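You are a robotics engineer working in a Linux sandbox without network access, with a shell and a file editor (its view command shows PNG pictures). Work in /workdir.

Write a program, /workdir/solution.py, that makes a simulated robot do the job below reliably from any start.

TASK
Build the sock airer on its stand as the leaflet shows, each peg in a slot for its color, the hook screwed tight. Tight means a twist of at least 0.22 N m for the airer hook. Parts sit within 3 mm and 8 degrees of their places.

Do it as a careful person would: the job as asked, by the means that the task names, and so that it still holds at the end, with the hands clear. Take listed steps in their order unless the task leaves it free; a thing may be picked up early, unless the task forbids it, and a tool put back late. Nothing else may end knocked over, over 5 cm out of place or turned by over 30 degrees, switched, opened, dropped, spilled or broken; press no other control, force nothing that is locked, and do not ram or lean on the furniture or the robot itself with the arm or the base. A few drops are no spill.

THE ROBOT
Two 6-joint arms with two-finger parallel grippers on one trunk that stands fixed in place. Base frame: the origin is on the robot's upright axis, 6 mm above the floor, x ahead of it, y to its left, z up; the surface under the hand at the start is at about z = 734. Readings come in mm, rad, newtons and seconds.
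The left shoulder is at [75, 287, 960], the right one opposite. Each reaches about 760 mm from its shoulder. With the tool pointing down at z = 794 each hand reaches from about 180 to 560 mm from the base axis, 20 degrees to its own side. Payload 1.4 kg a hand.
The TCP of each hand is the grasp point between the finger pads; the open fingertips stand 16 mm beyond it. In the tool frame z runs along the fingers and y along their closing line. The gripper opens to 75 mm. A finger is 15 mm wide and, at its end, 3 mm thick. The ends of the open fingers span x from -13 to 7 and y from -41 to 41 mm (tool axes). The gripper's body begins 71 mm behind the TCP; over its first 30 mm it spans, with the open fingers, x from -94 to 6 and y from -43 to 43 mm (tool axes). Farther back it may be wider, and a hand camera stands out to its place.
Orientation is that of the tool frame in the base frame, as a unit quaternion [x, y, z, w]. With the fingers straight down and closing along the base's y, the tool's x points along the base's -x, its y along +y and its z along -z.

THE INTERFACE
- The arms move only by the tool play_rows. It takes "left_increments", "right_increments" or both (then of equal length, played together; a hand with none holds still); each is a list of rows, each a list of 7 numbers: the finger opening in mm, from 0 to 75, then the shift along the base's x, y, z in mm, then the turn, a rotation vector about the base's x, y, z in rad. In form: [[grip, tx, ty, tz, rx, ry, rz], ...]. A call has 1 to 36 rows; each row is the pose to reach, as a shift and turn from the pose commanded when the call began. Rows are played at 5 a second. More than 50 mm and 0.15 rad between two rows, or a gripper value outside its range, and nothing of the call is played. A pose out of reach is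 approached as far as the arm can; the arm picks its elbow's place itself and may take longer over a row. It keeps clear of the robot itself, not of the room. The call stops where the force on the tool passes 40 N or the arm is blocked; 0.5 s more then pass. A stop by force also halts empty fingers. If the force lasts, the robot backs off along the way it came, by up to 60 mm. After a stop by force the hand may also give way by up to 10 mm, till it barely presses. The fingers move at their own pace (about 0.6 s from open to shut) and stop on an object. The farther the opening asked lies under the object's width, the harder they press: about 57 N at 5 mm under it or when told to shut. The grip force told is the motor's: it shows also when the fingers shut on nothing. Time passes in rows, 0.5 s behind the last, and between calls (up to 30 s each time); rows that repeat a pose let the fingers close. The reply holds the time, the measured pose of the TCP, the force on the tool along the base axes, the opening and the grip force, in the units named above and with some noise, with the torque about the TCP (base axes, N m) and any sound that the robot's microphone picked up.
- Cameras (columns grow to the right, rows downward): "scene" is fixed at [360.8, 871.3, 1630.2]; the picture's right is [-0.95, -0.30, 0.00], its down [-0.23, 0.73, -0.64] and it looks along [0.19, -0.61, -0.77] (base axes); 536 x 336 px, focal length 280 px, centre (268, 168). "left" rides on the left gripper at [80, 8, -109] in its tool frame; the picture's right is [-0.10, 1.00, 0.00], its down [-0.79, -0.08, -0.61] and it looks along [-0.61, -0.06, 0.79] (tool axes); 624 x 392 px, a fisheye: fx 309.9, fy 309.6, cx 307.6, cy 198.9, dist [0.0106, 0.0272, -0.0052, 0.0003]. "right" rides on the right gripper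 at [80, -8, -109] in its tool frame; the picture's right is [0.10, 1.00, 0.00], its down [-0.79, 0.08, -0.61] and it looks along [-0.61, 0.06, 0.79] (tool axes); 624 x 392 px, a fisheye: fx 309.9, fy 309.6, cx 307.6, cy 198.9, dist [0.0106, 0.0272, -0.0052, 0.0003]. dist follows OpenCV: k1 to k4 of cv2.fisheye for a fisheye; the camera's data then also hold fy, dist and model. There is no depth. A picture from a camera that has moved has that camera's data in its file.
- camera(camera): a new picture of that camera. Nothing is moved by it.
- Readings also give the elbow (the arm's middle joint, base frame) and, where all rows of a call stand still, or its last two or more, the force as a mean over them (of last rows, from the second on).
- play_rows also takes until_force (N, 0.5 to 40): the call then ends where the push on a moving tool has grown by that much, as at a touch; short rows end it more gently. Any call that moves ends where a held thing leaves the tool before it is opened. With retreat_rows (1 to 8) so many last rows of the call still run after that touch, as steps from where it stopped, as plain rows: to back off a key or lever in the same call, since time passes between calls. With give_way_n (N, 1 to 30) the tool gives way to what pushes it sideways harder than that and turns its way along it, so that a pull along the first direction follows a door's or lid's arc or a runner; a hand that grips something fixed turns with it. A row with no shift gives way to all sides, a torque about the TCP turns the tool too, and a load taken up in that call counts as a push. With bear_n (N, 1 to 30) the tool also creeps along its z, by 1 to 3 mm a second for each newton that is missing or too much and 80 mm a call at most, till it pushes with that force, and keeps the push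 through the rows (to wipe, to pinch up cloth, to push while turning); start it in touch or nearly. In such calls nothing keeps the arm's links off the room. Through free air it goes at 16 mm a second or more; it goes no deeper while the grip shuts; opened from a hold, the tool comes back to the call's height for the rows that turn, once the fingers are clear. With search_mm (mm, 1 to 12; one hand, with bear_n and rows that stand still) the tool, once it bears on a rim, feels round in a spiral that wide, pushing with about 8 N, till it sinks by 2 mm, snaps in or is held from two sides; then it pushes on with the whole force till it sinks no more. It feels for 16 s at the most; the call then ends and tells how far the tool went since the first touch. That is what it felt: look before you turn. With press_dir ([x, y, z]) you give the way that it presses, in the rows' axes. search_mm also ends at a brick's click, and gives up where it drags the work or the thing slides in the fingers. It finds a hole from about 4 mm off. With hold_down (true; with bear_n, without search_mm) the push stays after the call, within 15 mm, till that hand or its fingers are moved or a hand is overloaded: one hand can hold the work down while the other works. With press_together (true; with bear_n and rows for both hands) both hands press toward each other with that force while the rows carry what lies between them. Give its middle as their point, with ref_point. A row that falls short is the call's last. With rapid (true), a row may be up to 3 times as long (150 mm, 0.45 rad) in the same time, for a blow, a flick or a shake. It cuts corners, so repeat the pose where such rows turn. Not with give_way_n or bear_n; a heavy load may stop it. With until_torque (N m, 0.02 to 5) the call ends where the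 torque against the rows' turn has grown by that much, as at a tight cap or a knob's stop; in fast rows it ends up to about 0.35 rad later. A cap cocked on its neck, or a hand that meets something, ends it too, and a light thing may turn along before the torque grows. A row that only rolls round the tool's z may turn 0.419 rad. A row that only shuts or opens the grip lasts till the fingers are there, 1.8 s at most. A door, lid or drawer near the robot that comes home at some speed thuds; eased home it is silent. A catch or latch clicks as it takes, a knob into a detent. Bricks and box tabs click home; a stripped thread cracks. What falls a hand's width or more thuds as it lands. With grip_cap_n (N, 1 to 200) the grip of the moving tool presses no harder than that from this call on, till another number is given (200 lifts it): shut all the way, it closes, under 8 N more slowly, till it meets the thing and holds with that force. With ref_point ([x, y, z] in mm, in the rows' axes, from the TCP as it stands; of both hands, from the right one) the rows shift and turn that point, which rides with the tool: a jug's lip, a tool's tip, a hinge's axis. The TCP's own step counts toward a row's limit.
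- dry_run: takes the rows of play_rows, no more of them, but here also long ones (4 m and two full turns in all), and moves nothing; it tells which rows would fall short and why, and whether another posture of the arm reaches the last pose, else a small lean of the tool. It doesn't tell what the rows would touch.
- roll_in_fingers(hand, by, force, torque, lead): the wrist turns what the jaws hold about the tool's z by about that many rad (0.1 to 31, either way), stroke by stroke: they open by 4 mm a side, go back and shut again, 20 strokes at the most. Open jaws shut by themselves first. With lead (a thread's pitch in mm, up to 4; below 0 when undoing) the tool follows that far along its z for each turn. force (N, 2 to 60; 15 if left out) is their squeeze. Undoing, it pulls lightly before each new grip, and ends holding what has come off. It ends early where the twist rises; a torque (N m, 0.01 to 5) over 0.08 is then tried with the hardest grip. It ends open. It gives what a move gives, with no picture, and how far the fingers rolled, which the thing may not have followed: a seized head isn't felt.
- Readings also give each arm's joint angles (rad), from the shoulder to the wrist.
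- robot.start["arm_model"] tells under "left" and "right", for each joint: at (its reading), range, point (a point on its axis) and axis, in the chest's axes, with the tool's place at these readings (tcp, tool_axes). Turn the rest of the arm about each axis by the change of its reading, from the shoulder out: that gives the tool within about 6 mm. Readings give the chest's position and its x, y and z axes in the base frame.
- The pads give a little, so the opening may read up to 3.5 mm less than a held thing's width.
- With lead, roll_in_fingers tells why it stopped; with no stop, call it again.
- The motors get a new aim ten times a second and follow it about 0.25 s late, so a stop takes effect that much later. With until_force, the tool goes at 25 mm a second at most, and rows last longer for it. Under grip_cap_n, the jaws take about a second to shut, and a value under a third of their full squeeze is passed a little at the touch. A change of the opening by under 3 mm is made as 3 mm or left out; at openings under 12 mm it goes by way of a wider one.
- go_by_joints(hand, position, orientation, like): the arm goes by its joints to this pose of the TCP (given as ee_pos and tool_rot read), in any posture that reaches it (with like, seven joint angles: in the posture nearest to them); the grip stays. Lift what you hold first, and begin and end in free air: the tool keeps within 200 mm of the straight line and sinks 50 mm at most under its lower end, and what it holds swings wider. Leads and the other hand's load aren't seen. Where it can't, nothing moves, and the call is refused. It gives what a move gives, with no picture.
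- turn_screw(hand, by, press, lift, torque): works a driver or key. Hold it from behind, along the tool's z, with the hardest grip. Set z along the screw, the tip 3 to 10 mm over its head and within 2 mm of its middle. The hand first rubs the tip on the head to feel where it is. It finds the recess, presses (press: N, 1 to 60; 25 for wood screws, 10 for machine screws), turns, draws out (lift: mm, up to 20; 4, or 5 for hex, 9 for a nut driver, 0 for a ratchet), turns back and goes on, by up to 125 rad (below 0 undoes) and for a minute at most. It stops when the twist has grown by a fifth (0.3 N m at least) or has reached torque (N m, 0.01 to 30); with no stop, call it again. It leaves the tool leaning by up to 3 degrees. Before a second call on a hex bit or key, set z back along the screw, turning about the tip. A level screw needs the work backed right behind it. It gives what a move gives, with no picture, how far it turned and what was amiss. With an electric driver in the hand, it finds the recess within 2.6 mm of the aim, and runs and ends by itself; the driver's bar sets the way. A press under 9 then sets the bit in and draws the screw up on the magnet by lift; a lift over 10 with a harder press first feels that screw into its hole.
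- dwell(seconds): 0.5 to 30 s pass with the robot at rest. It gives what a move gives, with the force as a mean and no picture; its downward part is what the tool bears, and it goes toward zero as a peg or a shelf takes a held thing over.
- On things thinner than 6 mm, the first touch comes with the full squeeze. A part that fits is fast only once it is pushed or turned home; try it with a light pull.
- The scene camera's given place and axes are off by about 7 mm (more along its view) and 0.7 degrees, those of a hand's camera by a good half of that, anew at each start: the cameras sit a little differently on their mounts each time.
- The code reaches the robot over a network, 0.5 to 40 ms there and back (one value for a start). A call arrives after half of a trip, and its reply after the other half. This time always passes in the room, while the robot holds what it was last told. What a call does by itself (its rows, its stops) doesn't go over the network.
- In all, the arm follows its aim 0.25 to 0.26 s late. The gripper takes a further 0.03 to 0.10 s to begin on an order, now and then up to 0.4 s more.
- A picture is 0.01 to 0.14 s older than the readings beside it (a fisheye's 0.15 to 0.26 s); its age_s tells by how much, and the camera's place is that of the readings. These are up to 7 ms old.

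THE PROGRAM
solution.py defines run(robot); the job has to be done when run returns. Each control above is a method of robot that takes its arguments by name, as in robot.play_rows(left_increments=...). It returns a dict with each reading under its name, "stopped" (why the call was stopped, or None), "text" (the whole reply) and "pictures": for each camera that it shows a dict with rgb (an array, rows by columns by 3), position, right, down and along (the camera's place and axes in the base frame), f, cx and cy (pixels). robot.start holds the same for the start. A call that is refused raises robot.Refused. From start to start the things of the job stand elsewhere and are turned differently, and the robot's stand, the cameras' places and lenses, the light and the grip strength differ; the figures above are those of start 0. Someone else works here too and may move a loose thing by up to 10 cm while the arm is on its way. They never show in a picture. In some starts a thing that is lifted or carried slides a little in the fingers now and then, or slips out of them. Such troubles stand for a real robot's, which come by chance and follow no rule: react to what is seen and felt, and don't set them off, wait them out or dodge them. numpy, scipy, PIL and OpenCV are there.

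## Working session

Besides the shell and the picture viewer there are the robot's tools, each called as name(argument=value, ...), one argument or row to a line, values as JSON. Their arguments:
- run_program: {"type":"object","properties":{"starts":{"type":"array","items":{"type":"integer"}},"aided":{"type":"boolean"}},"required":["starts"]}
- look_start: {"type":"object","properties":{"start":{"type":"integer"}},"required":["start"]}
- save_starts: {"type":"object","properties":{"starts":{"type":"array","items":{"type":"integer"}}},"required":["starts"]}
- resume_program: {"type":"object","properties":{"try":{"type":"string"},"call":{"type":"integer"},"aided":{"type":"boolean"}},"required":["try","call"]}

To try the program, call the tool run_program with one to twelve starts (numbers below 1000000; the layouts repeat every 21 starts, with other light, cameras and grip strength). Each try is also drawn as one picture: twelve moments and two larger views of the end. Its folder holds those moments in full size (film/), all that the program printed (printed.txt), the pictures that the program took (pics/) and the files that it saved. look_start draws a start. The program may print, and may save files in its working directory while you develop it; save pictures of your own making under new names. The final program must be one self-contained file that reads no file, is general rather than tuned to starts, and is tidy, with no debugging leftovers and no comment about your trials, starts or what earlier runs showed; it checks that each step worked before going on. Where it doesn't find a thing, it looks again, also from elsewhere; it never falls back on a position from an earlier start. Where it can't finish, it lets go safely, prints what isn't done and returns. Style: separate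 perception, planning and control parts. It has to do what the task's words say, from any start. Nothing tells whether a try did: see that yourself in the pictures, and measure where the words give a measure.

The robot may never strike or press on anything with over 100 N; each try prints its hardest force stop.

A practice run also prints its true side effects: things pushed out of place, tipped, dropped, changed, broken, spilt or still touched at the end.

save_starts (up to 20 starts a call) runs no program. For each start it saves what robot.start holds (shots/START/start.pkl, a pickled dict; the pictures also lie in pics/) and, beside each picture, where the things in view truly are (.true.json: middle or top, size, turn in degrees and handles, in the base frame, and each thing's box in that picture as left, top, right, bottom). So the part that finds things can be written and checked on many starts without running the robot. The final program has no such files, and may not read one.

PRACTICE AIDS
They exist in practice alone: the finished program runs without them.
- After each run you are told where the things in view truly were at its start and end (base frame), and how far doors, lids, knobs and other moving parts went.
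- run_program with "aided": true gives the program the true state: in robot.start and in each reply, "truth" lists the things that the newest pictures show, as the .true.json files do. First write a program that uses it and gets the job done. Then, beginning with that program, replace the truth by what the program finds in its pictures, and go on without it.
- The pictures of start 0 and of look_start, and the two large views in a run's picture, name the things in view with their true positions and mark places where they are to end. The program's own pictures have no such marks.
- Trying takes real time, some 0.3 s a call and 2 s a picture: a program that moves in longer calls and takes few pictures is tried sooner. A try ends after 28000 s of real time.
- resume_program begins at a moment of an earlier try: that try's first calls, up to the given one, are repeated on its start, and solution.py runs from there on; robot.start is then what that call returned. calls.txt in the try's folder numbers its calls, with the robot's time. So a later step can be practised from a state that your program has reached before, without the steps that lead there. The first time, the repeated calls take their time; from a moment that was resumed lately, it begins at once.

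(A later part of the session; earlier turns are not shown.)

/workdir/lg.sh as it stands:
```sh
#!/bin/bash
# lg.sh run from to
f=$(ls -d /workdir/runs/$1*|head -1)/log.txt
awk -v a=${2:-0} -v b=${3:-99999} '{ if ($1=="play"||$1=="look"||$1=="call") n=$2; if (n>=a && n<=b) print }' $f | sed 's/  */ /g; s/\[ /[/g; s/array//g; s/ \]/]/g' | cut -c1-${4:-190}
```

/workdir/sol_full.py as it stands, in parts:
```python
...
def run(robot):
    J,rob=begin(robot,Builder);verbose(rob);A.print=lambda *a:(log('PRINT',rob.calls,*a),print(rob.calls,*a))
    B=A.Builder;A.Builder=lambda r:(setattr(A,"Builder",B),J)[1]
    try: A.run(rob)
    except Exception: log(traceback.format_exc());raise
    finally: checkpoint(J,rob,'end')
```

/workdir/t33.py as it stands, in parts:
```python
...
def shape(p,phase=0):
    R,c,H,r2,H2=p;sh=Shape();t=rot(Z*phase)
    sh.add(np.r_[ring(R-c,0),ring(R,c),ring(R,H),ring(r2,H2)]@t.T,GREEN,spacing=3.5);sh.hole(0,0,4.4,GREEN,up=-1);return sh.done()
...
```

```bash
cd /workdir && cat src/l_worker.py
```

```text
# =============================================================================
# The worker: takes, puts, slides and turns one part, looking before and after each step.
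# =============================================================================

SLIP = sigmas(2, 0.3, 2, 0.7, 2.5, 0.7)
ON_STUD = sigmas(0.2, 0.2, 0.8, 0.4, 0.4, 0.5)
FRAME_PLAY = {SPINE: sigmas(0.5, 0.5, 0.7, 1.2, 0.6, 0.5), BAR: sigmas(0.3, 0.3, 0.3, 0.3, 0.6, 1.0), COVER: sigmas(0.3, 0.3, 0.3, 0.3, 0.2, 0.4)}
SQUEEZE, SLIP_PIXELS = 8.0, 1.0
SEAT_TOLERANCE = 2.5
LOOSE_LENGTH = 16.0  # of a peg, that goes into a slot before the fit gets snug
TIGHT_TWIST = 0.45


class Worker(Scout):
    def looseness(self, body):
        """How a body may have shifted since it was last touched."""
        if isinstance(body.parent, Arm):
            return np.sqrt(np.kron(np.eye(2), body.local[:3, :3] ** 2) @ SLIP ** 2)
        return body.sigma / 4

    def expect(self, hand, body, share=None):
        """Looks whether a body still lies where it was. Where little of it shows, this share of its edges will do."""
        self.world.loosen(body, self.looseness(body))
        if not self.observe(hand, body):
            support = hand.view.support.get(body, Support())
            if not share or support.share < share and support.count > 20:
                self.world.lose(body)
                raise Trouble(f'the {body.name} is not where it was')

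    def check_grip(self, hand, toward=None):
        """Looks how the part sits in the fingers now, and at the body that it is to go on."""
        world, body = self.world, hand.held
        self.observe(hand, *filter(None, [toward]))
        view, before = hand.view, world.save()
        edges = view.picture.predict_edges(world.camera(view), world.solid(body), [world.solid(body)])
        slips = [pose((x, 0, z), rot(Y * pitch * DEG)) for x, z, pitch in grid((0, -6, 6, -13, 13), (0, 6, -6), (0, -9, 9, -20, 20)).T]
        slips += [pose(r=rot(Y * side * pitch * DEG)) for side in (-1, 1) for pitch in range(30, 100, 10)]
        places = [(0, hand.arm, slip @ hand.first_hold, self.looseness(body)) for slip in slips]
        found = self.adopt_best(body, places[:1], [view]) or self.adopt_best(body, places[1:], [view])
        moved = np.abs(world.residuals(view, body, edges)[0]).max(initial=0)
        note('    grip', found, '%.1f px' % moved, difference(body.local, places[0][2]) / np.r_[1, 1, 1, DEG, DEG, DEG])
        if moved < SLIP_PIXELS:
            world.restore(before)
        elif moved > 6 * SLIP_PIXELS:
            hand.first_hold = body.local

    def shake_frame(self):
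        """Allows for the play in the frame after it has been touched."""
        for body in filter(self.knows, self.strips):
            if body.root is self.stand:
                self.world.loosen(body, FRAME_PLAY[body.shape])

    def take(self, hand, leg):
        world, source = self.world, leg.source
        body = source.body

        def target(height=0.0):
            return shifted(world.pose_of(body) @ leg.grasp, Z * height)

        hand.grip = min(FULL_GAP, leg.width + source.play)
        self.go(hand, hand.arm.readings_for(target(HOVER + 8)))
        self.expect(hand, body, 0.35 if body.parent else None)
        hand.move_to(target(14))
        hand.settle(target(14), 1.5, 3)
        hand.nudge(difference(target(1), hand.tool), 7)
        self.expect(hand, body, 0.3)
        if not hand.settle(target(), 1.0):
            raise Trouble(f'the fingers did not get round the {body.name}')
        hand.set_grip(leg.width - SQUEEZE)
        if abs(hand.gap - leg.width + 1) > 4:
            hand.set_grip(leg.width + source.play)
            raise Trouble(f'the {body.name} is not between the fingers')
        off = difference(inv(hand.tool) @ target(), np.eye(4)) * (1, 0, 1, 0, 1, 0)
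        world.attach(body, hand.arm, nudged(np.eye(4), off) @ inv(leg.grasp), np.zeros(6))
        hand.held, hand.held_width, hand.planned, hand.first_hold = body, hand.gap, leg.grasp, body.local
        hand.rise(source.lift)
        self.check_grip(hand)

    def look_past(self, hand, goal):
        """Looks at a goal from both sides, where the held part hides less of it."""
        tool = self.over(hand, goal, goal.lift)
        for side in (1, -1):
            q = hand.arm.readings_for(shifted(tool, side * 50 * tool[:3, 1] + 10 * Z))
            if hand.arm.slack(q) > 0.03 and self.space().clearance(hand.arm.true_tool(q), self.balls(hand)) > 12:
                self.go(hand, q)
                self.check_grip(hand, goal.parent)

    def over(self, hand, goal, height=0.0):
        """The tool's pose that holds its part so high over a goal."""
        return shifted(self.world.placed(goal.parent, goal.local), Z * height) @ hand.hold

    def lower(self, hand, goal, push, enough=0.0):
        foot = apply(hand.held.local, Z * hand.held.shape.low[2] * self.world.scale)
        return hand.lower(self.over(hand, goal), foot, goal.depth, push, enough)

    def put(self, hand, goal):
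        body = hand.held
        finish = self.lay_down if not goal.parent else self.start_thread if goal.turn else self.plug_in if body in self.pegs else self.set_on_pins
        for attempt in range(4):
            if goal.parent and (attempt or body.shape in (SPINE, COVER)):
                self.look_past(hand, goal)
            self.go(hand, hand.arm.readings_for(self.over(hand, goal, goal.lift)))
            self.check_grip(hand, goal.parent)
            hand.move_to(self.over(hand, goal, goal.depth + 10))
            if goal.parent:
                self.check_grip(hand, goal.parent)
            if finish(hand, goal):
                return
            hand.press(0.0)
            hand.move_to(self.over(hand, goal, goal.lift), -1.0)
            self.shake_frame()
        raise Trouble(f'the {body.name} does not go into its place')

    def lay_down(self, hand, goal):
        left = self.lower(hand, goal, 3.0)
        hand.press(1.5)
        self.check_grip(hand)
        note('left %.1f' % left, 'off', difference(self.world.pose_of(hand.held), goal.place) / np.r_[1, 1, 1, DEG, DEG, DEG])
        return hand.tool[2, 3] < self.over(hand, goal, 5.0)[2, 3]

    def set_on_pins(self, hand, goal):
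        left, before = self.lower(hand, goal, 6.0), np.inf
        while SEAT_TOLERANCE < left < before - 4:
            note('blocked %.1f' % left)
            self.check_grip(hand)
            hand.rub(self.over(hand, goal), 2.0, 5.0)
            hand.press(3.0)
            left, before = self.lower(hand, goal, 8.0), left
        hand.press(1.5)
        self.check_grip(hand)
        note('left %.1f' % left, 'off', difference(self.world.pose_of(hand.held), goal.place) / np.r_[1, 1, 1, DEG, DEG, DEG])
        return hand.tool[2, 3] < self.over(hand, goal, SEAT_TOLERANCE)[2, 3]

    def plug_in(self, hand, goal):
        def enters():
            hand.move_to(self.over(hand, goal, goal.depth - LOOSE_LENGTH), 0.5, 4.0)
            note('entry %.1f' % (hand.tool - self.over(hand, goal, goal.depth))[2, 3], (hand.tool - self.over(hand, goal))[:2, 3])
            return hand.tool[2, 3] < self.over(hand, goal, goal.depth - 0.55 * LOOSE_LENGTH)[2, 3]

        self.lower(hand, goal, 2.5, goal.depth - 2)
        if not enters():
            hand.rub(self.over(hand, goal), 1.2, 3.5)
            if not enters():
                return False
        cap_to_slot = (self.world.placed(goal.parent, goal.local) - self.over(hand, goal) @ hand.held.local)[:3, 3]
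        part_way = goal.local is not goal.rest
        left = hand.push_home(shifted(self.over(hand, goal), cap_to_slot / (1 + part_way)), goal.depth - LOOSE_LENGTH, part_way)
        note('left %.1f at %.1f N' % (left, hand.push))
        hand.press(1.0)
        return left < goal.depth - LOOSE_LENGTH

    def start_thread(self, hand, goal):
        note('onto stud %.1f' % self.lower(hand, goal, 3.0))
        hand.rub(self.over(hand, goal), 1.5, 2.0)
        note('rubbed', (hand.tool - self.over(hand, goal))[:3, 3])
        self.turn_knob(hand, goal.turn, 3.0)
        hand.press(1.5)
        note('turned', (self.world.pose_of(hand.held) - goal.place)[:3, 3])
        return hand.is_caught()

    def let_go(self, hand, goal):
        world, body = self.world, hand.held
        local, hand.held = world.local_to(goal.parent, world.pose_of(body)), None
        if goal.turn:
            world.attach(body, goal.parent, flat_pose(goal.local[:3, 3], yaw_of(local)), ON_STUD)
        elif goal.parent:
            world.attach(body, goal.parent, goal.rest, SEATED if goal.depth else ON_TABLE)
        else:
            world.attach(body, None, settled(body.shape, world.scale, local), ON_TABLE if body in self.strips else ROLLED_ABOUT)
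        hand.set_grip(hand.held_width + goal.play)
        hand.rise(HOVER + 8)
        self.confirm(hand, body)

    def confirm(self, hand, body):
        """Looks whether a part that was let go lies where it should; a peg may stand proud of its slot."""
        world, point = self.world, self.world.pose_of(body)[:3, 3]
        places = [(0, body.parent, body.local, body.sigma)]
        if body in self.pegs and body.parent:
            places = self.places_in(body.parent, self.slot_of(body))
        if body.root is self.stand:
            self.shake_frame()
        self.observe(hand, *filter(None, [body.parent]), without=body)
        world.lose(body)
        if not (self.adopt_best(body, places, [hand.view]) or self.adopt_best(body, places, self.look_around(point, 2))):
            raise Trouble(f'the {body.name} did not stay where it was put')
        note('seat', difference(body.local, places[0][2]) / np.r_[1, 1, 1, DEG, DEG, DEG])

    def touch(self, body, points, way=np.zeros(3)):
        """Sets shut fingers on one of a body's points, from where they can follow a way. Returns the hand, if one can."""
        plan = plan_touch(list(self.hands), self.space([body] if way[2] else []), points, way)
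        if not plan:
            return None
        hand, local = self.hands[plan[0]], inv(self.world.pose_of(body)) @ plan[1]
        hand.grip = 0.0
        self.go(hand, hand.arm.readings_for(shifted(plan[1], Z * HOVER)))
        self.expect(hand, body, 0.45)
        hand.lower(self.world.pose_of(body) @ local, Z * TIP_REACH, 0, 4.0)
        return hand

    def drag(self, body, way):
        """Slides a part over the table under the fingertips; tells whether a hand could get at it."""
        world = self.world
        hand = self.touch(body, top_points(*world.solid(body)), way)
        if hand:
            start = hand.tool
            hand.move_to(shifted(start, way + 8 * unit(way)), 4.0)
            hand.press(2.0)
            moved = shifted(body.local, (hand.tool - start)[:3, 3] * (1, 1, 0))
            world.attach(body, None, moved, np.maximum(body.sigma, sigmas(5, 5, 0, 0, 0, 4)))
            hand.rise(HOVER + 8)
            self.confirm(hand, body)
        return bool(hand)

    def press_home(self, peg):
        hand = self.touch(peg, [apply(self.world.pose_of(peg), Z * CAP[2] * self.world.scale)], -Z * self.pride(peg))
        if hand:
            hand.push_home(shifted(hand.tool, -Z * self.pride(peg)), PEG_REACH)
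            hand.press(0.0)
            hand.rise(HOVER + 8)
            self.confirm(hand, peg)

    # ----- the hook on its stud

    def arc(self, tool, angle, step):
        """Poses of a tool that goes clockwise round the stud."""
        axis = pose(apply(self.world.pose_of(self.spine), Z * STUD_TOP))
        return [axis @ flat_pose((0, 0, 0), -a) @ inv(axis) @ tool for a in np.linspace(0, angle, 2 + int(abs(angle) / step))[1:]]

    def turn_knob(self, hand, angle, push):
        """Turns the held knob clockwise until it resists; returns the angle that is left."""
        start = hand.tool
        hand.glide(self.arc(start, angle, 0.04), push, until_torque=0.2)
        return wrap(angle + yaw_of(hand.tool @ inv(start)) - 2) + 2

    def withstands(self, hand, twist):
        """Twists the held knob so hard, again and again; tells whether it stops giving way."""
        hand.glide([hand.tool], 1.0, -twist)
        for _ in range(4):
            start = hand.tool
            hand.glide([start], 1.0, -twist)
            note('   gave %.2f' % (yaw_of(hand.tool @ inv(start)) / DEG), hand.twist)
            if abs(yaw_of(hand.tool @ inv(start))) < 0.4 * DEG and -hand.twist > 0.8 * twist:
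                return True
        return False

    def sight_hook(self, hand):
        """Looks how far down the hook is and which way its loop faces."""
        world, hook = self.world, self.hook
        self.observe(hand, without=hook)
        turned = [hook.local @ flat_pose((0, 0, 0), yaw * DEG) for yaw in range(-30, 31, 2)]
        contrast = Sight.of(world, hand.view, world.bodies).wire_contrast([world.placed(self.spine, t) for t in turned], world.scale)
        best = turned[np.argmax(contrast - 0.02 * np.linspace(-1, 1, len(turned)) ** 2)]
        note('   loop', np.argmax(contrast) * 2 - 30, '%.2f' % contrast.max(), 'z %.1f' % hook.local[2, 3])
        return self.adopt_best(hook, [(0, self.spine, flat_pose(Z * best[2, 3], yaw_of(best)), ON_STUD)], [hand.view])

    def stroke(self, hand, grasp, width, low, high):
        """Takes the knob at a yaw up to `high`, with the loop between the pads, and turns it to `low`. Tells whether it is tight."""
        world, hook = self.world, self.hook

        def target(yaw, height):
            return flat_pose(world.pose_of(hook)[:3, 3] + Z * height, yaw) @ grasp

        yaws = np.arange(high, low + 0.35, -0.02)
        yaw = yaws[np.argmax(np.abs(wrap(yaws - yaw_of(world.pose_of(hook)), math.pi)) < 42 * DEG)]
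        hand.grip = width + HOOK_PLAY
        now = (low + high) / 2 + wrap(yaw_of(hand.tool @ inv(grasp)) - (low + high) / 2)
        if norm(difference(hand.tool, target(now, 0))) < 12:
            hand.glide(self.arc(target(now, 4), now - yaw, 0.1))
        else:
            self.go(hand, hand.arm.readings_for(target(yaw, HOVER)))
            self.sight_hook(hand)
            hand.move_to(target(yaw, 4))
        self.sight_hook(hand)
        hand.settle(target(yaw, 1.5), 1.3, 4)
        hand.set_grip(width - SQUEEZE)
        if hand.gap < width - 5:
            hand.set_grip(width + HOOK_PLAY)
            raise Trouble('the knob is not between the fingers')
        left, tight = yaw - low, False
        for _ in range(8):
            left = self.turn_knob(hand, left, 2.0)
            tight = (hand.reply['stopped'] or -hand.twist > 0.3) and self.withstands(hand, TIGHT_TWIST)
            if tight or left < 0.25:
                break
        hand.press(0.5)
        hook.local = hook.local @ flat_pose((0, 0, 0), yaw_of(hand.tool @ inv(grasp)) - yaw)
        hand.set_grip(width + HOOK_PLAY)
        return tight
```

```bash
cd /workdir && ls -l --time-style=full-iso runs/043_*/log.txt | awk '{print $7,$9}'; du -sh runs; df -h . | tail -1; cat l2.sh; ./l2.sh 043_start5 91 195
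```

```text
12:40:02.848410896 runs/043_start1/log.txt
12:21:26.656357535 runs/043_start11/log.txt
12:50:56.940442166 runs/043_start13/log.txt
12:39:21.764408932 runs/043_start17/log.txt
12:37:00.256402167 runs/043_start20/log.txt
12:26:09.892371076 runs/043_start5/log.txt
12:38:51.368407479 runs/043_start7/log.txt
17:04:17.141168831 runs/043_start9/log.txt
11G	runs
/dev/vda        252G   13G   69G  16% /
#!/bin/bash
# notes only, plus BAD looks
/workdir/lg.sh $1 ${2:-0} ${3:-99999} ${4:-150} | grep -v "^ play\|^ truth\|^ grip True [0-3]\.\|^ gave\|^ loop" | awk '$1!="look" || $4=="BAD"'
PRINT 91 Trying again: the hook did not stay where it was put
route hook 0.8 [('left', '12', 'w31', ([-2. , 1.2, 19.4]), ([495.1, 166.1, 867.2]), 0.0)]
route cross bar 1.4 [('left', '16', 'w30', ([44.1, 0. , 18.6]), ([496.9, 273. , 835.2]), 0.0)]
route cross bar 1.4 [('left', '16', 'w30', ([44.1, 0. , 18.6]), ([496.9, 273. , 835.2]), 0.0)]
route cross bar 1.5 [('left', '40', 'w30', ([-36.6, 0. , 17.7]), ([496.9, 273. , 835.2]), 0.0)]
route cover strip inf []
route cover strip 3.7 [('right', '48', 'w30', ([55.1, 0. , 16.8]), ([495. , 166.1, 848.]), 0.0)]
slide [-65. -112.6 0.]
PRINT 122 Trying again: the cover strip did not stay where it was put
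route cover strip inf []
route cover strip 3.7 [('right', '48', 'w30', ([55.1, 0. , 16.8]), ([495. , 166.1, 848.1]), 0.0)]
slide [-65. -112.6 0.]
PRINT 154 Trying again: the cover strip did not stay where it was put
route cover strip inf []
route cover strip 3.8 [('right', '48', 'w30', ([55.1, 0. , 16.8]), ([495. , 166.1, 848.1]), 0.0)]
slide [-65. -112.6 0.]
PRINT 190 Trying again: the cover strip did not stay where it was put
```

```bash
cd /workdir && cat src/j_control.py
```

```text
# =============================================================================
# Control: one hand's moves, on soft joints with friction.
# =============================================================================

MOST_ROWS = 36
VERTICAL_STIFFNESS = 0.33  # N per mm
HOME_PUSH, HARDEST_PUSH = 9.0, 20.0
MOST_LEAN = 4 * DEG


class Trouble(Exception):
    """A step that didn't work out and can be tried again."""


class Stuck(Exception):
    """A step that can't be done."""


class Hand:
    def __init__(self, robot, world, side):
        self.robot, self.world, self.side, self.arm = robot, world, side, world.arms[side]
        self.reply, self.grip = robot.start, FULL_GAP
        self.view = self.held = self.held_width = self.planned = self.first_hold = self.taken_from = None
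        self.aim, self.aim_is_sure = self.arm.joints_from(robot.start), True
        world.postures[self.arm] = Posture(self.aim, np.zeros(6), robot.start[side + '_finger_gap'])
        data = robot.start['pictures'][side]
        axes = Rotation.from_matrix(np.array([data['right'], data['down'], data['along']]).T).as_matrix()
        self.arm.camera_mount = inv(self.arm.fk(self.aim)) @ pose(data['position'], axes)
        self.lens = Lens(data)

    @property
    def q(self):
        return self.world.postures[self.arm].q

    @property
    def gap(self):
        return self.world.postures[self.arm].gap

    @property
    def tool(self):
        return self.world.tool(self.arm)

    @property
    def hold(self):
        """The tool's pose in the held part's frame. A peg may lean about its tip, so that the tool keeps the attitude planned for it."""
        tool, tip = inv(self.held.local), -Z * PEG_REACH * self.world.scale
        lean = rotvec(self.planned[:3, :3] @ tool[:3, :3].T) * (self.held.shape in PEGS.values())
        return pose(tip, rot(unit(lean) * min(norm(lean), MOST_LEAN))) @ pose(-tip) @ tool

    @property
    def grasp(self):
        return self.hold, 0.0, self.held_width

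    def look(self):
        data = self.robot.camera(camera=self.side)['pictures'][self.side]
        return View(self.arm, self.world.postures[self.arm], Picture(data, self.arm.mount(), self.gap))

    def read(self, reply, commanded=()):
        """Takes in the reply to a move through these postures."""
        before, q = self.world.postures[self.arm], self.arm.joints_from(reply)
        last_way = before.last_way
        for step in (np.diff(commanded, axis=0) if np.abs(q - before.q).max() > 0.05 and len(commanded) > 1 else [q - before.q]):
            last_way = np.clip(last_way + step / 0.0015, -1, 1)
        self.reply, self.world.postures[self.arm] = reply, Posture(q, last_way, reply[self.side + '_finger_gap'])
        if reply['stopped'] or 'out of reach' in reply['text']:
            self.aim, self.aim_is_sure = q - self.arm.lead_for(q, reply[self.side + '_ft_force']), False
        if self.held and self.gap < self.held_width - 4.5:
            body, self.held = self.held, None
            self.world.lose(body)
            raise Trouble(f'the {body.name} slipped out of the fingers')

    def play(self, aims, **options):
        """Plays rows that command these postures. Only a stop that was asked for may cut them short."""
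        for first in range(0, len(aims), MOST_ROWS):
            part, here = aims[first:first + MOST_ROWS], self.arm.fk(self.aim)
            rows = [[float(self.grip), *difference(t, here).tolist()] for t in self.arm.fk(part)]
            reply = self.robot.play_rows(**{self.side + '_increments': rows}, **options)
            self.aim = part[-1]
            self.read(reply, part)
            if reply['stopped'] and 'until_torque' in options:
                return
            if reply['stopped']:
                raise Trouble(reply['stopped'])

    def realign(self):
        """After a stop or a shortfall the robot's command is known only roughly; this sets it anew, in free air."""
        if not self.aim_is_sure or norm(self.exerted([0, 1, 2])) > 8:
            q, t = self.q, self.arm.fk(self.q)
            with contextlib.suppress(self.robot.Refused):
                reply = self.robot.go_by_joints(hand=self.side, position=t[:3, 3].tolist(), like=list(self.reply[self.side + '_joint angles']),
                                                orientation=Rotation.from_matrix(t[:3, :3]).as_quat().tolist())
                note('realigned', (self.arm.joints_from(reply) - q) / DEG)
                self.aim, self.aim_is_sure = q, True
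                self.read(reply)

    def travel(self, waypoints):
        self.realign()
        path = joint_line(self.arm, [self.aim, *waypoints[1:]])
        self.play(np.r_[path[:-1], np.linspace(path[-2] if len(path) > 1 else self.aim, path[-1], 6)[[3, 5]]])
        self.realign()
        if norm((self.arm.fk(self.q) - self.arm.fk(path[-1]))[:3, 3]) > 30:
            raise Trouble(f'the {self.side} arm fell short')

    def set_grip(self, gap, **options):
        self.grip = float(np.clip(gap, 0, FULL_GAP))
        self.play(np.array([self.aim] * 3), **options)

    def exerted(self, components):
        """The force or twist that best explains by how much the command leads, friction included."""
        leads = self.arm.jacobian(self.q)[components] / STIFFNESS / FRICTION_LEAD
        return np.linalg.lstsq(leads.T, (self.aim - self.q) / FRICTION_LEAD, rcond=None)[0]

    @property
    def push(self):
        return -self.exerted([0, 1, 2])[2]

    @property
    def twist(self):
        return self.exerted([0, 1, 2, 5])[3]

    def line_to(self, tool, step):
        d = difference(tool, self.tool)
        rows = max(1, math.ceil(max(norm(d[:3]) / step, norm(d[3:]) / 0.08)))
        return [nudged(self.tool, d * (k + 1) / rows) for k in range(rows)]

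    def glide(self, tools, push=0.0, twist=0.0, **options):
        """Moves through these true poses, pushing down so hard and allowing for the joints' friction."""
        q = self.arm.readings_for(np.array([self.tool, *tools]))
        q += self.q - q[0]
        leads = [self.arm.lead_for(one, -push * Z, twist) for one in q[1:]] + FRICTION_LEAD * np.tanh(np.diff(q, axis=0) / 0.004)
        self.play_smoothly(q[1:] + leads, **options)

    def play_smoothly(self, aims, **options):
        aims = np.clip(aims, self.arm.low, self.arm.high)
        self.play(joint_line(self.arm, [self.aim, *aims], 14, 0.12), **options)

    def move_to(self, tool, push=0.0, step=10.0):
        self.glide(self.line_to(tool, step), push)

    def press(self, push):
        """Pushes straight down where the tool is, and no longer to any side."""
        self.glide([self.tool], push)

    def nudge(self, d, step=10.0):
        """Shifts and turns the command, which goes on leading as it does."""
        q = self.arm.readings_for(np.array([self.tool, *self.line_to(nudged(self.tool, d), step)]))
        self.play_smoothly(self.aim + q[1:] - q[0])

    def settle(self, tool, tolerance=0.5, tries=7):
        """Works the tool up to a pose against the joints' friction. Tells whether it got there."""
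        for attempt in range(tries + 1):
            d = difference(tool, self.tool)
            if max(norm(d[:2]), abs(d[2]) / 2.5, 100 * norm(d[3:])) < tolerance * (1 + attempt / 10):
                return True
            if attempt == tries or (attempt and norm(self.exerted([0, 1, 2])) > 6):
                break
            self.nudge(d * (1 if norm(d[:3]) > 5 else 0.6))
        return norm(d[:3]) < 2.5

    def lower(self, tool, tip, guided, push, enough=0.0):
        """Goes down toward a pose until it stops, and returns the height left.

        Until pins or a slot take over at the height `guided`, it steers the point `tip` of the tool frame.
        """
        patience = 0.6
        for _ in range(45):
            d = difference(tool @ pose(tip), self.tool @ pose(tip))
            height = -d[2]
            if height < enough and guided:
                break
            if self.push > 3.0 or height < 0:
                before = self.tool[2, 3]
                self.nudge(np.r_[0, 0, min(0, (self.push - push) / VERTICAL_STIFFNESS), 0, 0, 0])
                if before - self.tool[2, 3] < 2 or height < 1.5:
                    break
            elif height > guided - 3:
                waiting = 0 < height - guided < 4 and guided and norm(d[:2]) + 50 * abs(d[5]) > patience
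                patience += 0.07 * waiting
                down = 0.3 if waiting else np.clip((height - guided) / 2, 2.5, 8)
                self.nudge(difference(nudged(self.tool @ pose(tip), np.r_[0.6 * d[:2], -down, 0.5 * d[3:]]) @ pose(-tip), self.tool))
            else:
                self.nudge(np.r_[0, 0, -min(height + 4, 14), 0, 0, 0], 5)
        return self.tool[2, 3] - tool[2, 3]

    def rub(self, tool, push, widest):
        """Circles about a pose under a light push until the tool sinks or has strayed that far."""
        self.press(push)
        height, turn = self.tool[2, 3] - tool[2, 3], np.arange(1, 9) / 8
        for lap in range(1, 9):
            circle = (lap + turn) * np.exp(2j * math.pi * turn)
            self.glide(shifted(tool, np.c_[circle.real, circle.imag, np.full(8, height)]), push)
            if self.tool[2, 3] - tool[2, 3] < height - 2.5 or norm((self.tool - tool)[:2, 3]) > widest:
                break

    def push_home(self, tool, loose, no_farther=False):
        """Pushes down to a pose against a snug fit, and on until it stops. Returns the height left.

        Above the height `loose` nothing should resist.
        """
        sliding, wiggles = 0.0, 0
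        for _ in range(20):
            before = self.tool[2, 3] - tool[2, 3]
            self.move_to(shifted(tool, Z * (before - 9)), max(self.push, 1.0), 3.5)
            height = self.tool[2, 3] - tool[2, 3]
            sliding = self.push if before - height > 3 and height > -4 else sliding
            enough = max(HOME_PUSH, sliding + 4) if height < 1 else HARDEST_PUSH if height < loose else 7.0
            if self.push > enough or height < (3 if no_farther else -12):
                break
            if height > 3 and before - height < 4 and self.push > HOME_PUSH and wiggles < 2:
                self.rub(tool, 5.0, 3.0)
                note('wiggled at %.1f' % height, 'to %.1f' % (self.tool[2, 3] - tool[2, 3]))
                wiggles += 1
        return height

    def is_caught(self):
        """Tells whether the tool stays put when it pulls lightly to either side."""
        start, q = self.tool, self.q
        for pull in (2, 3, 4, -2, -3, -4):
            self.play_smoothly(np.array([q + self.arm.lead_for(q, pull * start[:3, 1] - 1.5 * Z)]))
            if abs((self.tool - start)[:3, 3] @ start[:3, 1]) > 5:
                return False
        self.play_smoothly(np.array([q + self.arm.lead_for(q, -1.5 * Z)]))
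        return True

    def rise(self, height):
        self.move_to(shifted(self.tool, Z * height), -1.0 if self.held else 0.0)
```

```bash
cd /workdir && ./lg.sh 043_start5 91 123 170 | grep -v truth | head -70; ls runs/043_start5/dbg | grep jpg | head -40 | tr '\n' ' '
```

```text
 look 91 l 0.99 
PRINT 91 Trying again: the hook did not stay where it was put
 play 92 26 6.3s tool [240.7 525.1 887.] f [-0.1 0.1 0.7] tw -0.02/-0.01 F [1.1 1.5 0.5] gap 74.9 
 look 93 l 0.94 
 play 94 14 3.8s tool [255.6 447.5 903.8] f [-0.1 0.1 0.5] tw 0.03/0.01 F [-1.5 -0.6 -0.6] gap 74.9 
 look 95 l 0.89 
 play 96 20 4.8s tool [366.7 464. 908.3] f [0.3 0.2 0.1] tw -0.10/-0.00 F [-1.4 0.6 -0.7] gap 74.9 
 look 97 l 0.91 
 play 98 29 6.6s tool [359.4 409. 893.6] f [0.1 0.4 0.4] tw 0.07/-0.03 F [-2.5 0.3 -0.4] gap 74.9 
 look 99 l 0.97 
route hook 0.8 [('left', '12', 'w31', ([-2. , 1.2, 19.4]), ([495.1, 166.1, 867.2]), 0.0)]
route cross bar 1.4 [('left', '16', 'w30', ([44.1, 0. , 18.6]), ([496.9, 273. , 835.2]), 0.0)]
route cross bar 1.4 [('left', '16', 'w30', ([44.1, 0. , 18.6]), ([496.9, 273. , 835.2]), 0.0)]
route cross bar 1.5 [('left', '40', 'w30', ([-36.6, 0. , 17.7]), ([496.9, 273. , 835.2]), 0.0)]
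route cover strip inf []
route cover strip 3.7 [('right', '48', 'w30', ([55.1, 0. , 16.8]), ([495. , 166.1, 848.]), 0.0)]
slide [-65. -112.6 0.]
 play 100 10 7.3s tool [173.4 550. 1026.5] f [0.2 -0.2 1.7] tw 0.02/-0.03 F [-1.2 -2.4 -1.8] gap 74.9 
 play 101 31 89.1s tool [730.3 -185.6 787.6] f [0.3 -0.1 -0.] tw 0.01/-0.02 F [-4.8 -1.7 0.5] gap 0.0 
 look 102 r 0.99 cover:172/1.00/35/1.00 d1.8
 play 103 1 1.0s tool [729.4 -185.5 778.7] f [0.3 -0. 0.2] tw 0.03/-0.04 F [-1.2 0.1 1.3] gap 0.0 
 play 104 1 0.8s tool [729.5 -185.5 772.5] f [1.1 0.1 -0.2] tw 0.04/-0.03 F [-3. -0.1 0.1] gap 0.0 
 play 105 1 0.9s tool [731.3 -183.6 769.1] f [1.6 0.1 -0.8] tw 0.01/-0.01 F [-6.3 -1. 2.5] gap 0.0 
 play 106 1 0.7s tool [732.1 -183. 770.3] f [1.7 0.1 -1.1] tw 0.01/-0.02 F [-0.2 -0.6 0.8] gap 0.0 
 play 107 1 0.8s tool [730.8 -183.1 766.6] f [1.2 0.1 -1.1] tw 0.06/0.01 F [0.6 0.1 0.7] gap 0.0 
 play 108 1 0.7s tool [730.2 -183.2 764.] f [1.8 0.1 -1.4] tw 0.04/0.01 F [-3.6 0. 1.5] gap 0.0 
 play 109 1 0.7s tool [731.6 -183.1 763.5] f [2.6 0.2 -2.] tw 0.04/-0.04 F [-3.9 -1.1 1.4] gap 0.0 
 play 110 1 0.8s tool [732.5 -183.4 763.6] f [2.3 0.1 -2.1] tw 0.05/0.02 F [-0.8 -0.4 1.3] gap 0.0 
 play 111 1 0.7s tool [732.3 -183.6 763.7] f [3. 0.2 -2.9] tw 0.05/-0.01 F [0.4 0.2 0.] gap 0.0 
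 play 112 1 0.8s tool [732.6 -183.9 763.8] f [2.2 0.1 -2.8] tw 0.06/-0.01 F [1.5 0.5 0.8] gap 0.0 
 play 113 1 0.7s tool [732.3 -184.2 763.3] f [2.3 0.1 -3.2] tw 0.08/0.03 F [0.8 0.1 0.8] gap 0.0 
 play 114 1 0.8s tool [732.5 -184.3 762.9] f [2.8 0.1 -3.4] tw 0.06/-0.01 F [-1.6 -0.2 2.4] gap 0.0 
 play 115 16 3.7s tool [657. -288.6 752.4] f [-2.4 -2.1 -0.7] tw 0.06/0.01 F [2.6 2. 1.1] gap 0.0 
 play 116 2 0.9s tool [657. -288.3 752.1] f [0.1 -0.3 -2.] tw 0.04/-0.05 F [-1.9 -1.1 2.1] gap 0.0 
 play 117 5 1.6s tool [656.5 -287.7 780.3] f [-4.4 -0.1 3.3] tw 0.01/-0.00 F [1.5 0. -1.8] gap 0.0 
 look 118 r 1.00 
 play 119 15 4.1s tool [611.7 -238.8 887.1] f [0.1 0.3 0.7] tw 0.05/0.03 F [4. 2.2 -0.2] gap 74.9 
 look 120 r 0.81 
 play 121 11 3.0s tool [591.2 -404.8 889.] f [-0.4 -0.1 1.1] tw 0.05/-0.00 F [7.7 -2.2 2.4] gap 74.9 
 look 122 r 0.80 
PRINT 122 Trying again: the cover strip did not stay where it was put
 play 123 29 7.3s tool [614.1 -323.7 898.5] f [0.6 0.3 -0.2] tw -0.06/-0.03 F [-6.9 1.9 -1.7] gap 74.9 
0048.jpg 0050.jpg 0052.jpg 0055.jpg 0057.jpg 0059.jpg 0062.jpg 0067.jpg 0072.jpg 0075.jpg 0084.jpg 0087.jpg 0089.jpg 0091.jpg 0093.jpg 0095.jpg 0097.jpg 0099.jpg 0102.jpg 0118.jpg 0120.jpg 0122.jpg 0124.jpg 0126.jpg 0128.jpg 0130.jpg 0132.jpg 0150.jpg 0152.jpg 0154.jpg 0157.jpg 0159.jpg 0161.jpg 0165.jpg 0169.jpg 0186.jpg 0188.jpg 0190.jpg 0192.jpg 0194.jpg 
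```

```bash
cd /workdir && cat src/h_grasps.py; cat dbg.py
```

```text
# =============================================================================
# Planning 2: ways to hold a part, and which of them take it from where it is to where it belongs.
# =============================================================================

JAW_PLAY, HOOK_PLAY, HOVER = 12.0, 30.0, 22.0
TIP_REACH, TIP_HALF_WIDTH, MOST_TILT = 15.5, 6.0, 64
REGRASP_COST, OVERHANG_COST, MISHAP_COST, TILTED_TURN_COST, MOST_LEGS = 3.0, 5.0, 0.7, 7.0, 3


@dataclass
class Grasps:
    """Tool poses in the part's frame, what speaks against each, and the part's width between the pads."""
    tools: np.ndarray
    costs: np.ndarray
    widths: np.ndarray
    upright_only: np.ndarray

    @staticmethod
    def of(found, upright_only=()):
        every = [*upright_only, *found]
        return Grasps(*(np.array([one[k] for one in every]) for k in range(3)), np.arange(len(every)) < len(upright_only))


def pinches(point, closing, width, rooms, cost=0.0, step=4):
    """Pinches about a point, tilted about the closing line. For each (up, room), the tips stay within that room under the point."""
    up = unit(rooms[0][0] - closing * (closing @ rooms[0][0]))
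    for y, tilt in itertools.product((closing, -closing), np.arange(-MOST_TILT, MOST_TILT + 1, step) * DEG):
        r = np.c_[np.cross(y, -up), y, -up] @ rot(Y * tilt)
        backs = [TIP_REACH + (TIP_HALF_WIDTH * abs(way @ r[:, 0]) - room) / -(way @ r[:, 2]) for way, room in rooms if way @ r[:, 2] < -0.4]
        yield pose(point - max([3.0, *backs]) * r[:, 2], r), cost + 0.8 * (tilt + 10 * DEG) ** 2, width


def pinches_of(shape, scale, up):
    """How a part can be pinched while this direction of its frame points up."""
    found = []
    if shape is HOOK:
        point, width, on_face = scale * Z * KNOB_HEIGHT / 2, 1.93 * scale * KNOB_RADIUS, (Z, scale * KNOB_HEIGHT / 2 - 3)
        if up[2] > UPRIGHT:
            for closing in ring(1, 0)[2:5]:
                found += pinches(point, closing, width, [on_face])
        else:
            found += pinches(point, unit(np.cross(up, Z)), width, [(up, scale * KNOB_RADIUS - 5), on_face])
    elif shape in PEGS.values():
        size = scale * np.array(CAP)
        for k, closing in enumerate((X, Y)):
            if abs(up[k]) < 0.75:
                rooms = [(up, size[1 - k] / 2 - 2)] * int(up[2] < UPRIGHT) + [(Z, size[2] / 2 - 3.5)]
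                found += pinches(Z * size[2] / 2, closing, size[k], rooms, cost=1 - k)
    elif abs(up[1]) < up[2]:
        size = scale * (shape.bounds[0, 1] - shape.bounds[0, 0])
        for x in np.linspace(9 - size[0] / 2, size[0] / 2 - 9, 2 * round(size[0] / 30) + 1):
            found += pinches(np.array([x, 0, size[2] / 2]), Y, size[1], [(up, size[2] / 2 - 2)], (x / 110) ** 2, 8)
    alone = Space(-np.inf, [(shape, np.eye(4), scale)], fixtures=())
    return [one for one in found if alone.clearance(one[0], gripper_balls(one[2] + JAW_PLAY)) > 1.5]


@dataclass(eq=False)
class Station:
    """Where a part is taken or let go."""
    parent: object  # None is the table; an arm already holds the part
    local: np.ndarray
    place: np.ndarray
    depth: float = 0.0  # over which pins or a slot guide the part
    cost: float = 0.0
    play: float = JAW_PLAY
    body: Body = None
    turn: float = 0.0  # that the part has to be given there, clockwise
    rest: np.ndarray = None  # where it comes to rest on its parent
    slide: np.ndarray = None  # the first move of dragging it there
    righted: np.ndarray = None  # where it stands after being let go leaning

    @property
    def lift(self):
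        return self.depth + HOVER

    def tools(self, grasps, which, step):
        """The tool's poses for some of the grasps, over the part's turn."""
        turned = [nudged(self.place, np.r_[0, 0, 0, -Z * turn]) for turn in np.linspace(0, self.turn, 1 + math.ceil(self.turn / step))]
        tools = np.array(turned)[:, None] @ grasps.tools[which]
        return tools if self.righted is None else np.where(grasps.upright_only[which, None, None], self.righted @ grasps.tools[which], tools)


@dataclass
class Leg:
    arm: Arm
    grasp: np.ndarray
    width: float
    source: Station
    goal: Station


def strain(arm, tools, reserve=1.0):
    """What speaks against these tool poses; infinite out of reach. The reserve is for a part that shifts in the fingers."""
    q = arm.readings_for(tools, 1)
    slack, lean = arm.slack(q), np.abs(q[..., 4] - math.pi / 2)
    wrist, room = np.linalg.norm((arm.chain(q)[..., 3, :] - arm.foot)[..., :2], axis=-1), np.zeros(slack.shape)
    room[slack > 0] = arm.self_room(q[slack > 0])
    cost = 2 * np.maximum(0, 0.9 - q[..., 2]) + 3 * np.maximum(0, 0.25 - slack) + 0.3 * lean ** 2 + 3 * np.maximum(0, lean - 1)
    within = (slack > 0.02 + 0.04 * reserve) & (q[..., 2] > ELBOW_MIN + 0.18 * reserve) & (wrist > 170) & (room > 17 + 8 * reserve)
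    return np.where(within, cost + 0.04 * np.maximum(0, 60 - room), np.inf)


def room_for(space, arm, gap, tool, lift):
    """The gripper's clearance at a pose and straight above it. The fingertips may come a little closer."""
    balls = gripper_balls(gap, arm.sign)
    tips = balls[:, 2] > 8
    room = space.clearance(tool, balls[tips]) + 1
    for height in np.linspace(0, lift, 2 + int(lift / 25)):
        if room > 0:
            room = min(room, space.clearance(shifted(tool, Z * height), balls[~tips]))
    return room


def cheapest_chain(table, first, between, last, direct):
    """The cost and the (station, way, station) legs of the best chain in a table of costs by station and way of holding."""
    rows, arrived, trail, best = first, np.zeros(len(first)), [], (np.inf, [])
    for _ in range(MOST_LEGS):
        options = arrived[:, None] + table[rows]
        holding, origin = options.min(0), rows[options.argmin(0)]
        ends = holding + table[last]
        if ends.min() < best[0] and (trail or direct):
            goal, way = np.unravel_index(ends.argmin(), ends.shape)
            legs = [(origin[way], way, last[goal])]
            for earlier_origin, ways in trail[::-1]:
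                way = ways[legs[0][0] - between[0]]
                legs.insert(0, (earlier_origin[way], way, legs[0][0]))
            best = ends.min(), legs
        if not len(between) or best[0] < holding.min() + REGRASP_COST:
            break
        options = holding + table[between]
        trail.append((origin, options.argmin(1)))
        rows, arrived = between, options.min(1) + REGRASP_COST
    return best


def cost_table(arms, grasps, space, stations, reserve):
    """What speaks against each way of holding at each station, as far as that can be told without looking for collisions."""
    balls = gripper_balls(grasps.widths.min() + JAW_PLAY)[-40:]
    heights = np.array([apply(tool, balls[:, :3]) for tool in grasps.tools])
    table = np.full((len(stations), len(arms), len(grasps.tools)), np.inf)
    for rows, station in zip(table, stations):
        up = station.place[2]
        fit = ((heights @ up[:3] + up[3] - balls[:, 3]).min(1) > space.floor) & ~(grasps.upright_only & (up[2] < UPRIGHT))
        if station.turn:
            fit &= -grasps.tools[:, 2, 2] > math.cos(MOST_TILT * DEG)
        tools = station.tools(grasps, fit, 1.1)
        costs = grasps.costs[fit] / 2 + station.cost + MISHAP_COST * space.risk(tools[0]) ** 2
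        costs += TILTED_TURN_COST * (1 + tools[0, :, 2, 2]) * (station.turn > 0)
        tools = np.r_[tools, shifted(tools[:1], Z * station.lift)]
        rows[:, fit] = [strain(arm, tools, reserve).max(0) + costs for arm in arms]
    return table.reshape(len(stations), -1)


def plan_route(arms, grasps, space, sources, goals, stops=(), later_space=None, reserve=1.0):
    """The cost and the legs of the best way from a source to a goal, by way of stops where needed.

    A source on an arm is held with the last of the grasps.
    With a later space, the part has to go to a stop first, and all but its first pick-up has to fit into that space.
    """
    if not goals or not sources or not len(grasps.tools):
        return np.inf, []
    stations, count, checked = [*sources, *goals, *stops], len(grasps.tools), set()
    first, last, between = np.split(np.arange(len(stations)), [len(sources), len(sources) + len(goals)])
    reserve *= not isinstance(sources[0].parent, Arm)
    table = cost_table(arms, grasps, space, stations, reserve)
    if not reserve:
        way = (arms.index(sources[0].parent) + 1) * count - 1
        table[0], table[0, way] = np.inf, 0
        checked.add((0, way))
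    while True:
        cost, legs = cheapest_chain(table, first, between, last, direct=not later_space)
        unchecked = {(k, way) for a, way, b in legs for k in (a, b)} - checked
        if not unchecked:
            return cost, [Leg(arms[way // count], grasps.tools[way % count], grasps.widths[way % count], stations[a], stations[b])
                          for a, way, b in legs]
        checked |= unchecked
        for k, way in unchecked:
            station, (arm, grasp) = stations[k], divmod(way, count)
            room = functools.partial(room_for, space if k in first else later_space or space, arms[arm], grasps.widths[grasp] + station.play)
            tools = station.tools(grasps, [grasp], 0.3)[:, 0]
            least = min(room(tool, station.lift) for tool in tools)
            cost = 0.12 * max(0, 10 - least) + OVERHANG_COST * (room(tools[0], 130) < min(2, least - 2))
            table[k, way] += cost if least > 3 * reserve - 1 else np.inf


def plan_strokes(arms, space, centre, scale):
    """For the knob of a hook at this place: the arm, the grasp and the run of yaws that turn it farthest at one go."""
    yaws, best = np.arange(0, 360, 6) * DEG, (-np.inf, None)
    for arm, (grasp, cost, width) in itertools.product(arms, pinches_of(HOOK, scale, Z)):
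        if grasp[1, 1] < 0.99:
            continue
        tools = poses(centre, turns(2, yaws)) @ grasp
        free = strain(arm, tools) < 1.45
        free[free] = [room_for(space, arm, width + HOOK_PLAY, tool, 0) > 2 for tool in tools[free]]
        runs = [np.argmin(np.r_[np.roll(free, -k), False]) for k in range(len(yaws))]
        k = np.argmax(runs)
        span = (runs[k] - 1) * yaws[1]
        if span > 0.6 and min(span, math.pi) - cost > best[0]:
            spare = max(0, span - math.pi - 0.2) / 2
            best = min(span, math.pi) - cost, (arm, grasp, width, yaws[k] + spare, yaws[k] + span - spare)
    return best[1]


def top_points(shape, t, scale):
    """Where a fingertip can press on a part that lies about, the best place first."""
    if shape is HOOK:
        inside = [Z * KNOB_HEIGHT / 2] + [WIRE[2:].mean(0)] * int(t[2, 2] < UPRIGHT)
    elif shape in PEGS.values():
        inside = [-Z * PEG_NECK / 2, Z * CAP[2] / 2, -Z * 44]
    else:
        inside = [X * x for x in sorted(np.linspace(10 - shape.high[0], shape.high[0] - 10, 12), key=abs)]
    points = apply(t, scale * np.array(inside))
    depths = np.array([cast([(shape, t, scale)], point + 1000 * Z, unit(ring(6, -1000, 6)))[0] for point in points])
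    heights = np.where(np.isfinite(depths), 1000 - depths, 0)
    return [point + Z * row.max() for point, row in zip(points, heights) if np.ptp(row) < 4 or abs(t[2, 2]) < UPRIGHT]


def plan_touch(arms, space, points, way=np.zeros(3)):
    """The arm and the pose in which shut fingers best touch one of the points from above and can follow a way from there."""
    pitch, lean, roll = grid(np.arange(-32, 65, 6) * DEG, np.arange(-30, 31, 15) * DEG, np.arange(-90, 91, 45) * DEG)
    options = []
    for arm, (rank, point) in itertools.product(arms, enumerate(points)):
        r = turns(2, math.atan2(*(point - arm.foot)[1::-1])) @ turns(1, -pitch) @ turns(0, lean) @ turns(2, roll) @ DOWN
        tools = poses(point + np.outer(np.abs(r[:, 2]) @ (TIP_HALF_WIDTH, 2, 0), Z) - (TIP_REACH - 0.5) * r[..., 2], r)
        costs = strain(arm, shifted(tools, np.array([0 * Z, Z * HOVER, way, way + Z * HOVER])[:, None]), 0.5).max(0)
        costs += 0.15 * rank + 1 + r[:, 2, 2] + 0.2 * np.abs(roll)
        options += [(cost, arm, tool) for cost, tool in zip(costs, tools) if np.isfinite(cost)]
    for _, arm, tool in sorted(options, key=lambda option: option[0]):
        balls = gripper_balls(0, arm.sign)
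        path = shifted(tool, np.r_[np.linspace(0 * Z, way, 2 + int(norm(way) / 20)), [Z * HOVER, way + Z * HOVER]])
        if all(space.clearance(one, balls[balls[:, 2] < 3]) > 3.5 for one in path):
            return arm, tool
    return None


def free_places(top, room, balls, attitudes, near, count):
    """Poses for a part on the table, picked from all over the cells that have room; with each, the room it leaves."""
    rng = np.random.default_rng(0)
    cells = np.argwhere(room > 30)
    if not len(cells):
        return []
    centres = top.xy[tuple(cells[rng.integers(len(cells), size=60 * count)].T)]
    places = (poses(np.c_[centres, np.zeros(len(centres))], turns(2, rng.uniform(0, 2 * math.pi, len(centres))))
              @ np.array(attitudes)[rng.integers(len(attitudes), size=len(centres))])
    points = np.einsum('nij,kj->nki', places[:, :2, :3], balls[:, :3]) + places[:, None, :2, 3]
    left = room[top.cells(points @ (1, 1j))].min(1)
    order = np.argsort(np.linalg.norm(centres - near[:2], axis=1) * rng.uniform(0.1, 1, len(centres)) + 1e6 * (left < 18))
    return [(places[k], left[k]) for k in order[:count] if left[k] >= 18]


def slides(room_at, points, step=15.0, farthest=330.0):
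    """Where points on the table can be slid to in one straight move or two: (first move, whole shift, cost) for each place."""
    lengths = np.arange(1, farthest / step) * step
    moves = ring(1, 0, 24)[:, None] * lengths[:, None]
    least = np.minimum(room_at(points) - 2, 12)

    def reachable(origin):
        needed = np.minimum(least + 0.04 * (norm(origin) + lengths[:, None]), 12)
        return moves[np.cumprod((room_at(points + origin + moves[:, :, None]) > needed).all(2), axis=1) > 0]

    found, firsts = {}, reachable(np.zeros(3))
    for first, second in [(first, np.zeros(3)) for first in firsts] + [(first, second) for first in firsts[::3] for second in reachable(first)[::2]]:
        cost, cell = (norm(first) + norm(second) + 60 * second.any()) / 100, tuple(((first + second) / (2 * step)).round())
        if cell not in found or cost < found[cell][2]:
            found[cell] = first, first + second, cost
    return list(found.values())
from harness import *
globals().update({k:v for k,v in A.__dict__.items() if not k.startswith('_') and k!='run'})
from mont import mont
U=np.r_[1,1,1,DEG,DEG,DEG]
def snap(run,n):
    W,arm,post,pic=load((glob.glob(f'/workdir/runs/{run}/dbg/{n:04d}.pkl')+glob.glob(f'/workdir/runs/{run}*/dbg/{n:04d}.pkl'))[0])
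    return W,View(arm,post,Picture(pic,arm.mount(),post.gap)),pic['rgb']
def resid(W,v,rgb,box,zoom=4,gain=6):
    im=cv2.resize(rgb[...,::-1],None,fx=zoom,fy=zoom,interpolation=cv2.INTER_CUBIC);c=W.camera(v);sol={b:W.solid(b) for b in W.bodies}
    for b in W.bodies:
        e=v.picture.find_edges(v.picture.predict_edges(c,sol[b],sol.values()),2.5)
        if not len(e.point): continue
        m=W.residuals(v,b,e)[0];p0=e.pixel-m[:,None]*e.normal
        for p,n,r in zip(p0,e.normal,m):
            P=lambda x:tuple((((x+0.5)*zoom-0.5)*8).astype(int))
            cv2.line(im,P(p),P(p+n*r*gain),(0,0,255),1,cv2.LINE_AA,3);cv2.circle(im,P(p),10,(255,0,0),-1,cv2.LINE_AA,3)
    return im[box[1]*zoom:box[3]*zoom,box[0]*zoom:box[2]*zoom]
```

```bash
cd /workdir && cat mont.py; cat > jm.py <<'E'
# jm.py cols width RUN_startK:n ...   -> v/m.png
import sys,cv2,numpy as np
cols=int(sys.argv[1]);w=int(sys.argv[2]);ims=[];run=None
for a in sys.argv[3:]:
    if ':' in a: run,a=a.split(':')
    im=cv2.imread(f'runs/{run}/dbg/{int(a):04d}.jpg');im=cv2.resize(im,(w,w*im.shape[0]//im.shape[1]),interpolation=cv2.INTER_AREA)
    cv2.putText(im,f'{run[4:]}:{a}',(5,18),0,0.6,(0,255,255),2);ims.append(im)
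while len(ims)%cols: ims.append(ims[0]*0)
cv2.imwrite('v/m.png',np.vstack([np.hstack(ims[i:i+cols]) for i in range(0,len(ims),cols)]))
E
python3 jm.py 2 780 043_start5:102 118 120 122; grep "truth" runs/043_start5/log.txt | sed -n 17,24p | cut -c1-200
```

```text
import sys, cv2, numpy as np
def mont(files, out, cols, scale=1.0, crop=None):
    ims=[]
    for f in files:
        im=cv2.imread(f) if isinstance(f,str) else f
        if crop: im=im[crop[1]:crop[3],crop[0]:crop[2]]
        im=cv2.resize(im,None,fx=scale,fy=scale,interpolation=cv2.INTER_CUBIC if scale>1 else cv2.INTER_AREA)
        if isinstance(f,str): cv2.putText(im,'/'.join(f.split('/')[-3:]).replace('/pics/',' ')[:-4],(3,12),0,0.4,(0,255,255),1)
        ims.append(im)
    h=max(i.shape[0] for i in ims); w=max(i.shape[1] for i in ims)
    rows=(len(ims)+cols-1)//cols
    M=np.zeros((rows*h,cols*w,3),np.uint8)
    for k,i in enumerate(ims):
        M[k//cols*h:k//cols*h+i.shape[0],k%cols*w:k%cols*w+i.shape[1]]=i
    cv2.imwrite(out,M)
if __name__=='__main__':
    a=sys.argv
    crop=None if a[4]=='-' else [int(x) for x in a[4].split(',')]
    mont(a[5:],a[1],int(a[2]),float(a[3]),crop)
    truth cover[ 0.7 -0.3  1.5] spine[3.  1.2 1.3] cross[2.7 0.7 1.6] cross[3.4 0.6 1.7] cross[4.  0.1 1.6] rackpegs[2.6 0.6 0.6]
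    truth cover[ 0.7 -0.3  1.5] spine[3.  1.2 1.3] cross[2.8 0.7 1.6] cross[3.4 0.6 1.7] cross[4.  0.1 1.6] rackpegs[3.1 0.7 0.6]
    truth cover[ 0.9 -0.1  1.5] spine[3.  1.2 1.3] cross[2.8 0.8 1.6] cross[3.4 0.7 1.7] cross[4.  0.2 1.6] hook[2.7 1.4 1.6]
    truth spine[3.  1.2 1.3] cross[2.8 0.8 1.6] cross[3.4 0.7 1.7] cross[4.  0.2 1.6] hook[2.7 1.5 1.6] rackpegs[1.7 0.5 0.9]
    truth spine[3.  1.3 1.3] cross[2.8 0.9 1.6] cross[3.4 0.8 1.7] cross[4.  0.4 1.6] rackpegs[2.3 0.5 0.7]
    truth spine[3.  1.3 1.3] cross[2.8 1.  1.6] cross[3.4 1.  1.7] cross[4.1 0.6 1.6] rackpegs[2.1 0.5 0.7]
    truth spine[3.  1.3 1.3] cross[2.8 0.9 1.6] cross[3.4 0.8 1.7] cross[4.  0.4 1.6] hook[2.7 1.6 1.6] rackpegs[2.4 0.7 0.8]
    truth spine[3.  1.3 1.3] cross[2.8 0.9 1.6] cross[3.4 0.8 1.7] cross[4.  0.4 1.6] hook[2.7 1.5 1.6] rackpegs[2.1 0.7 0.9]
```

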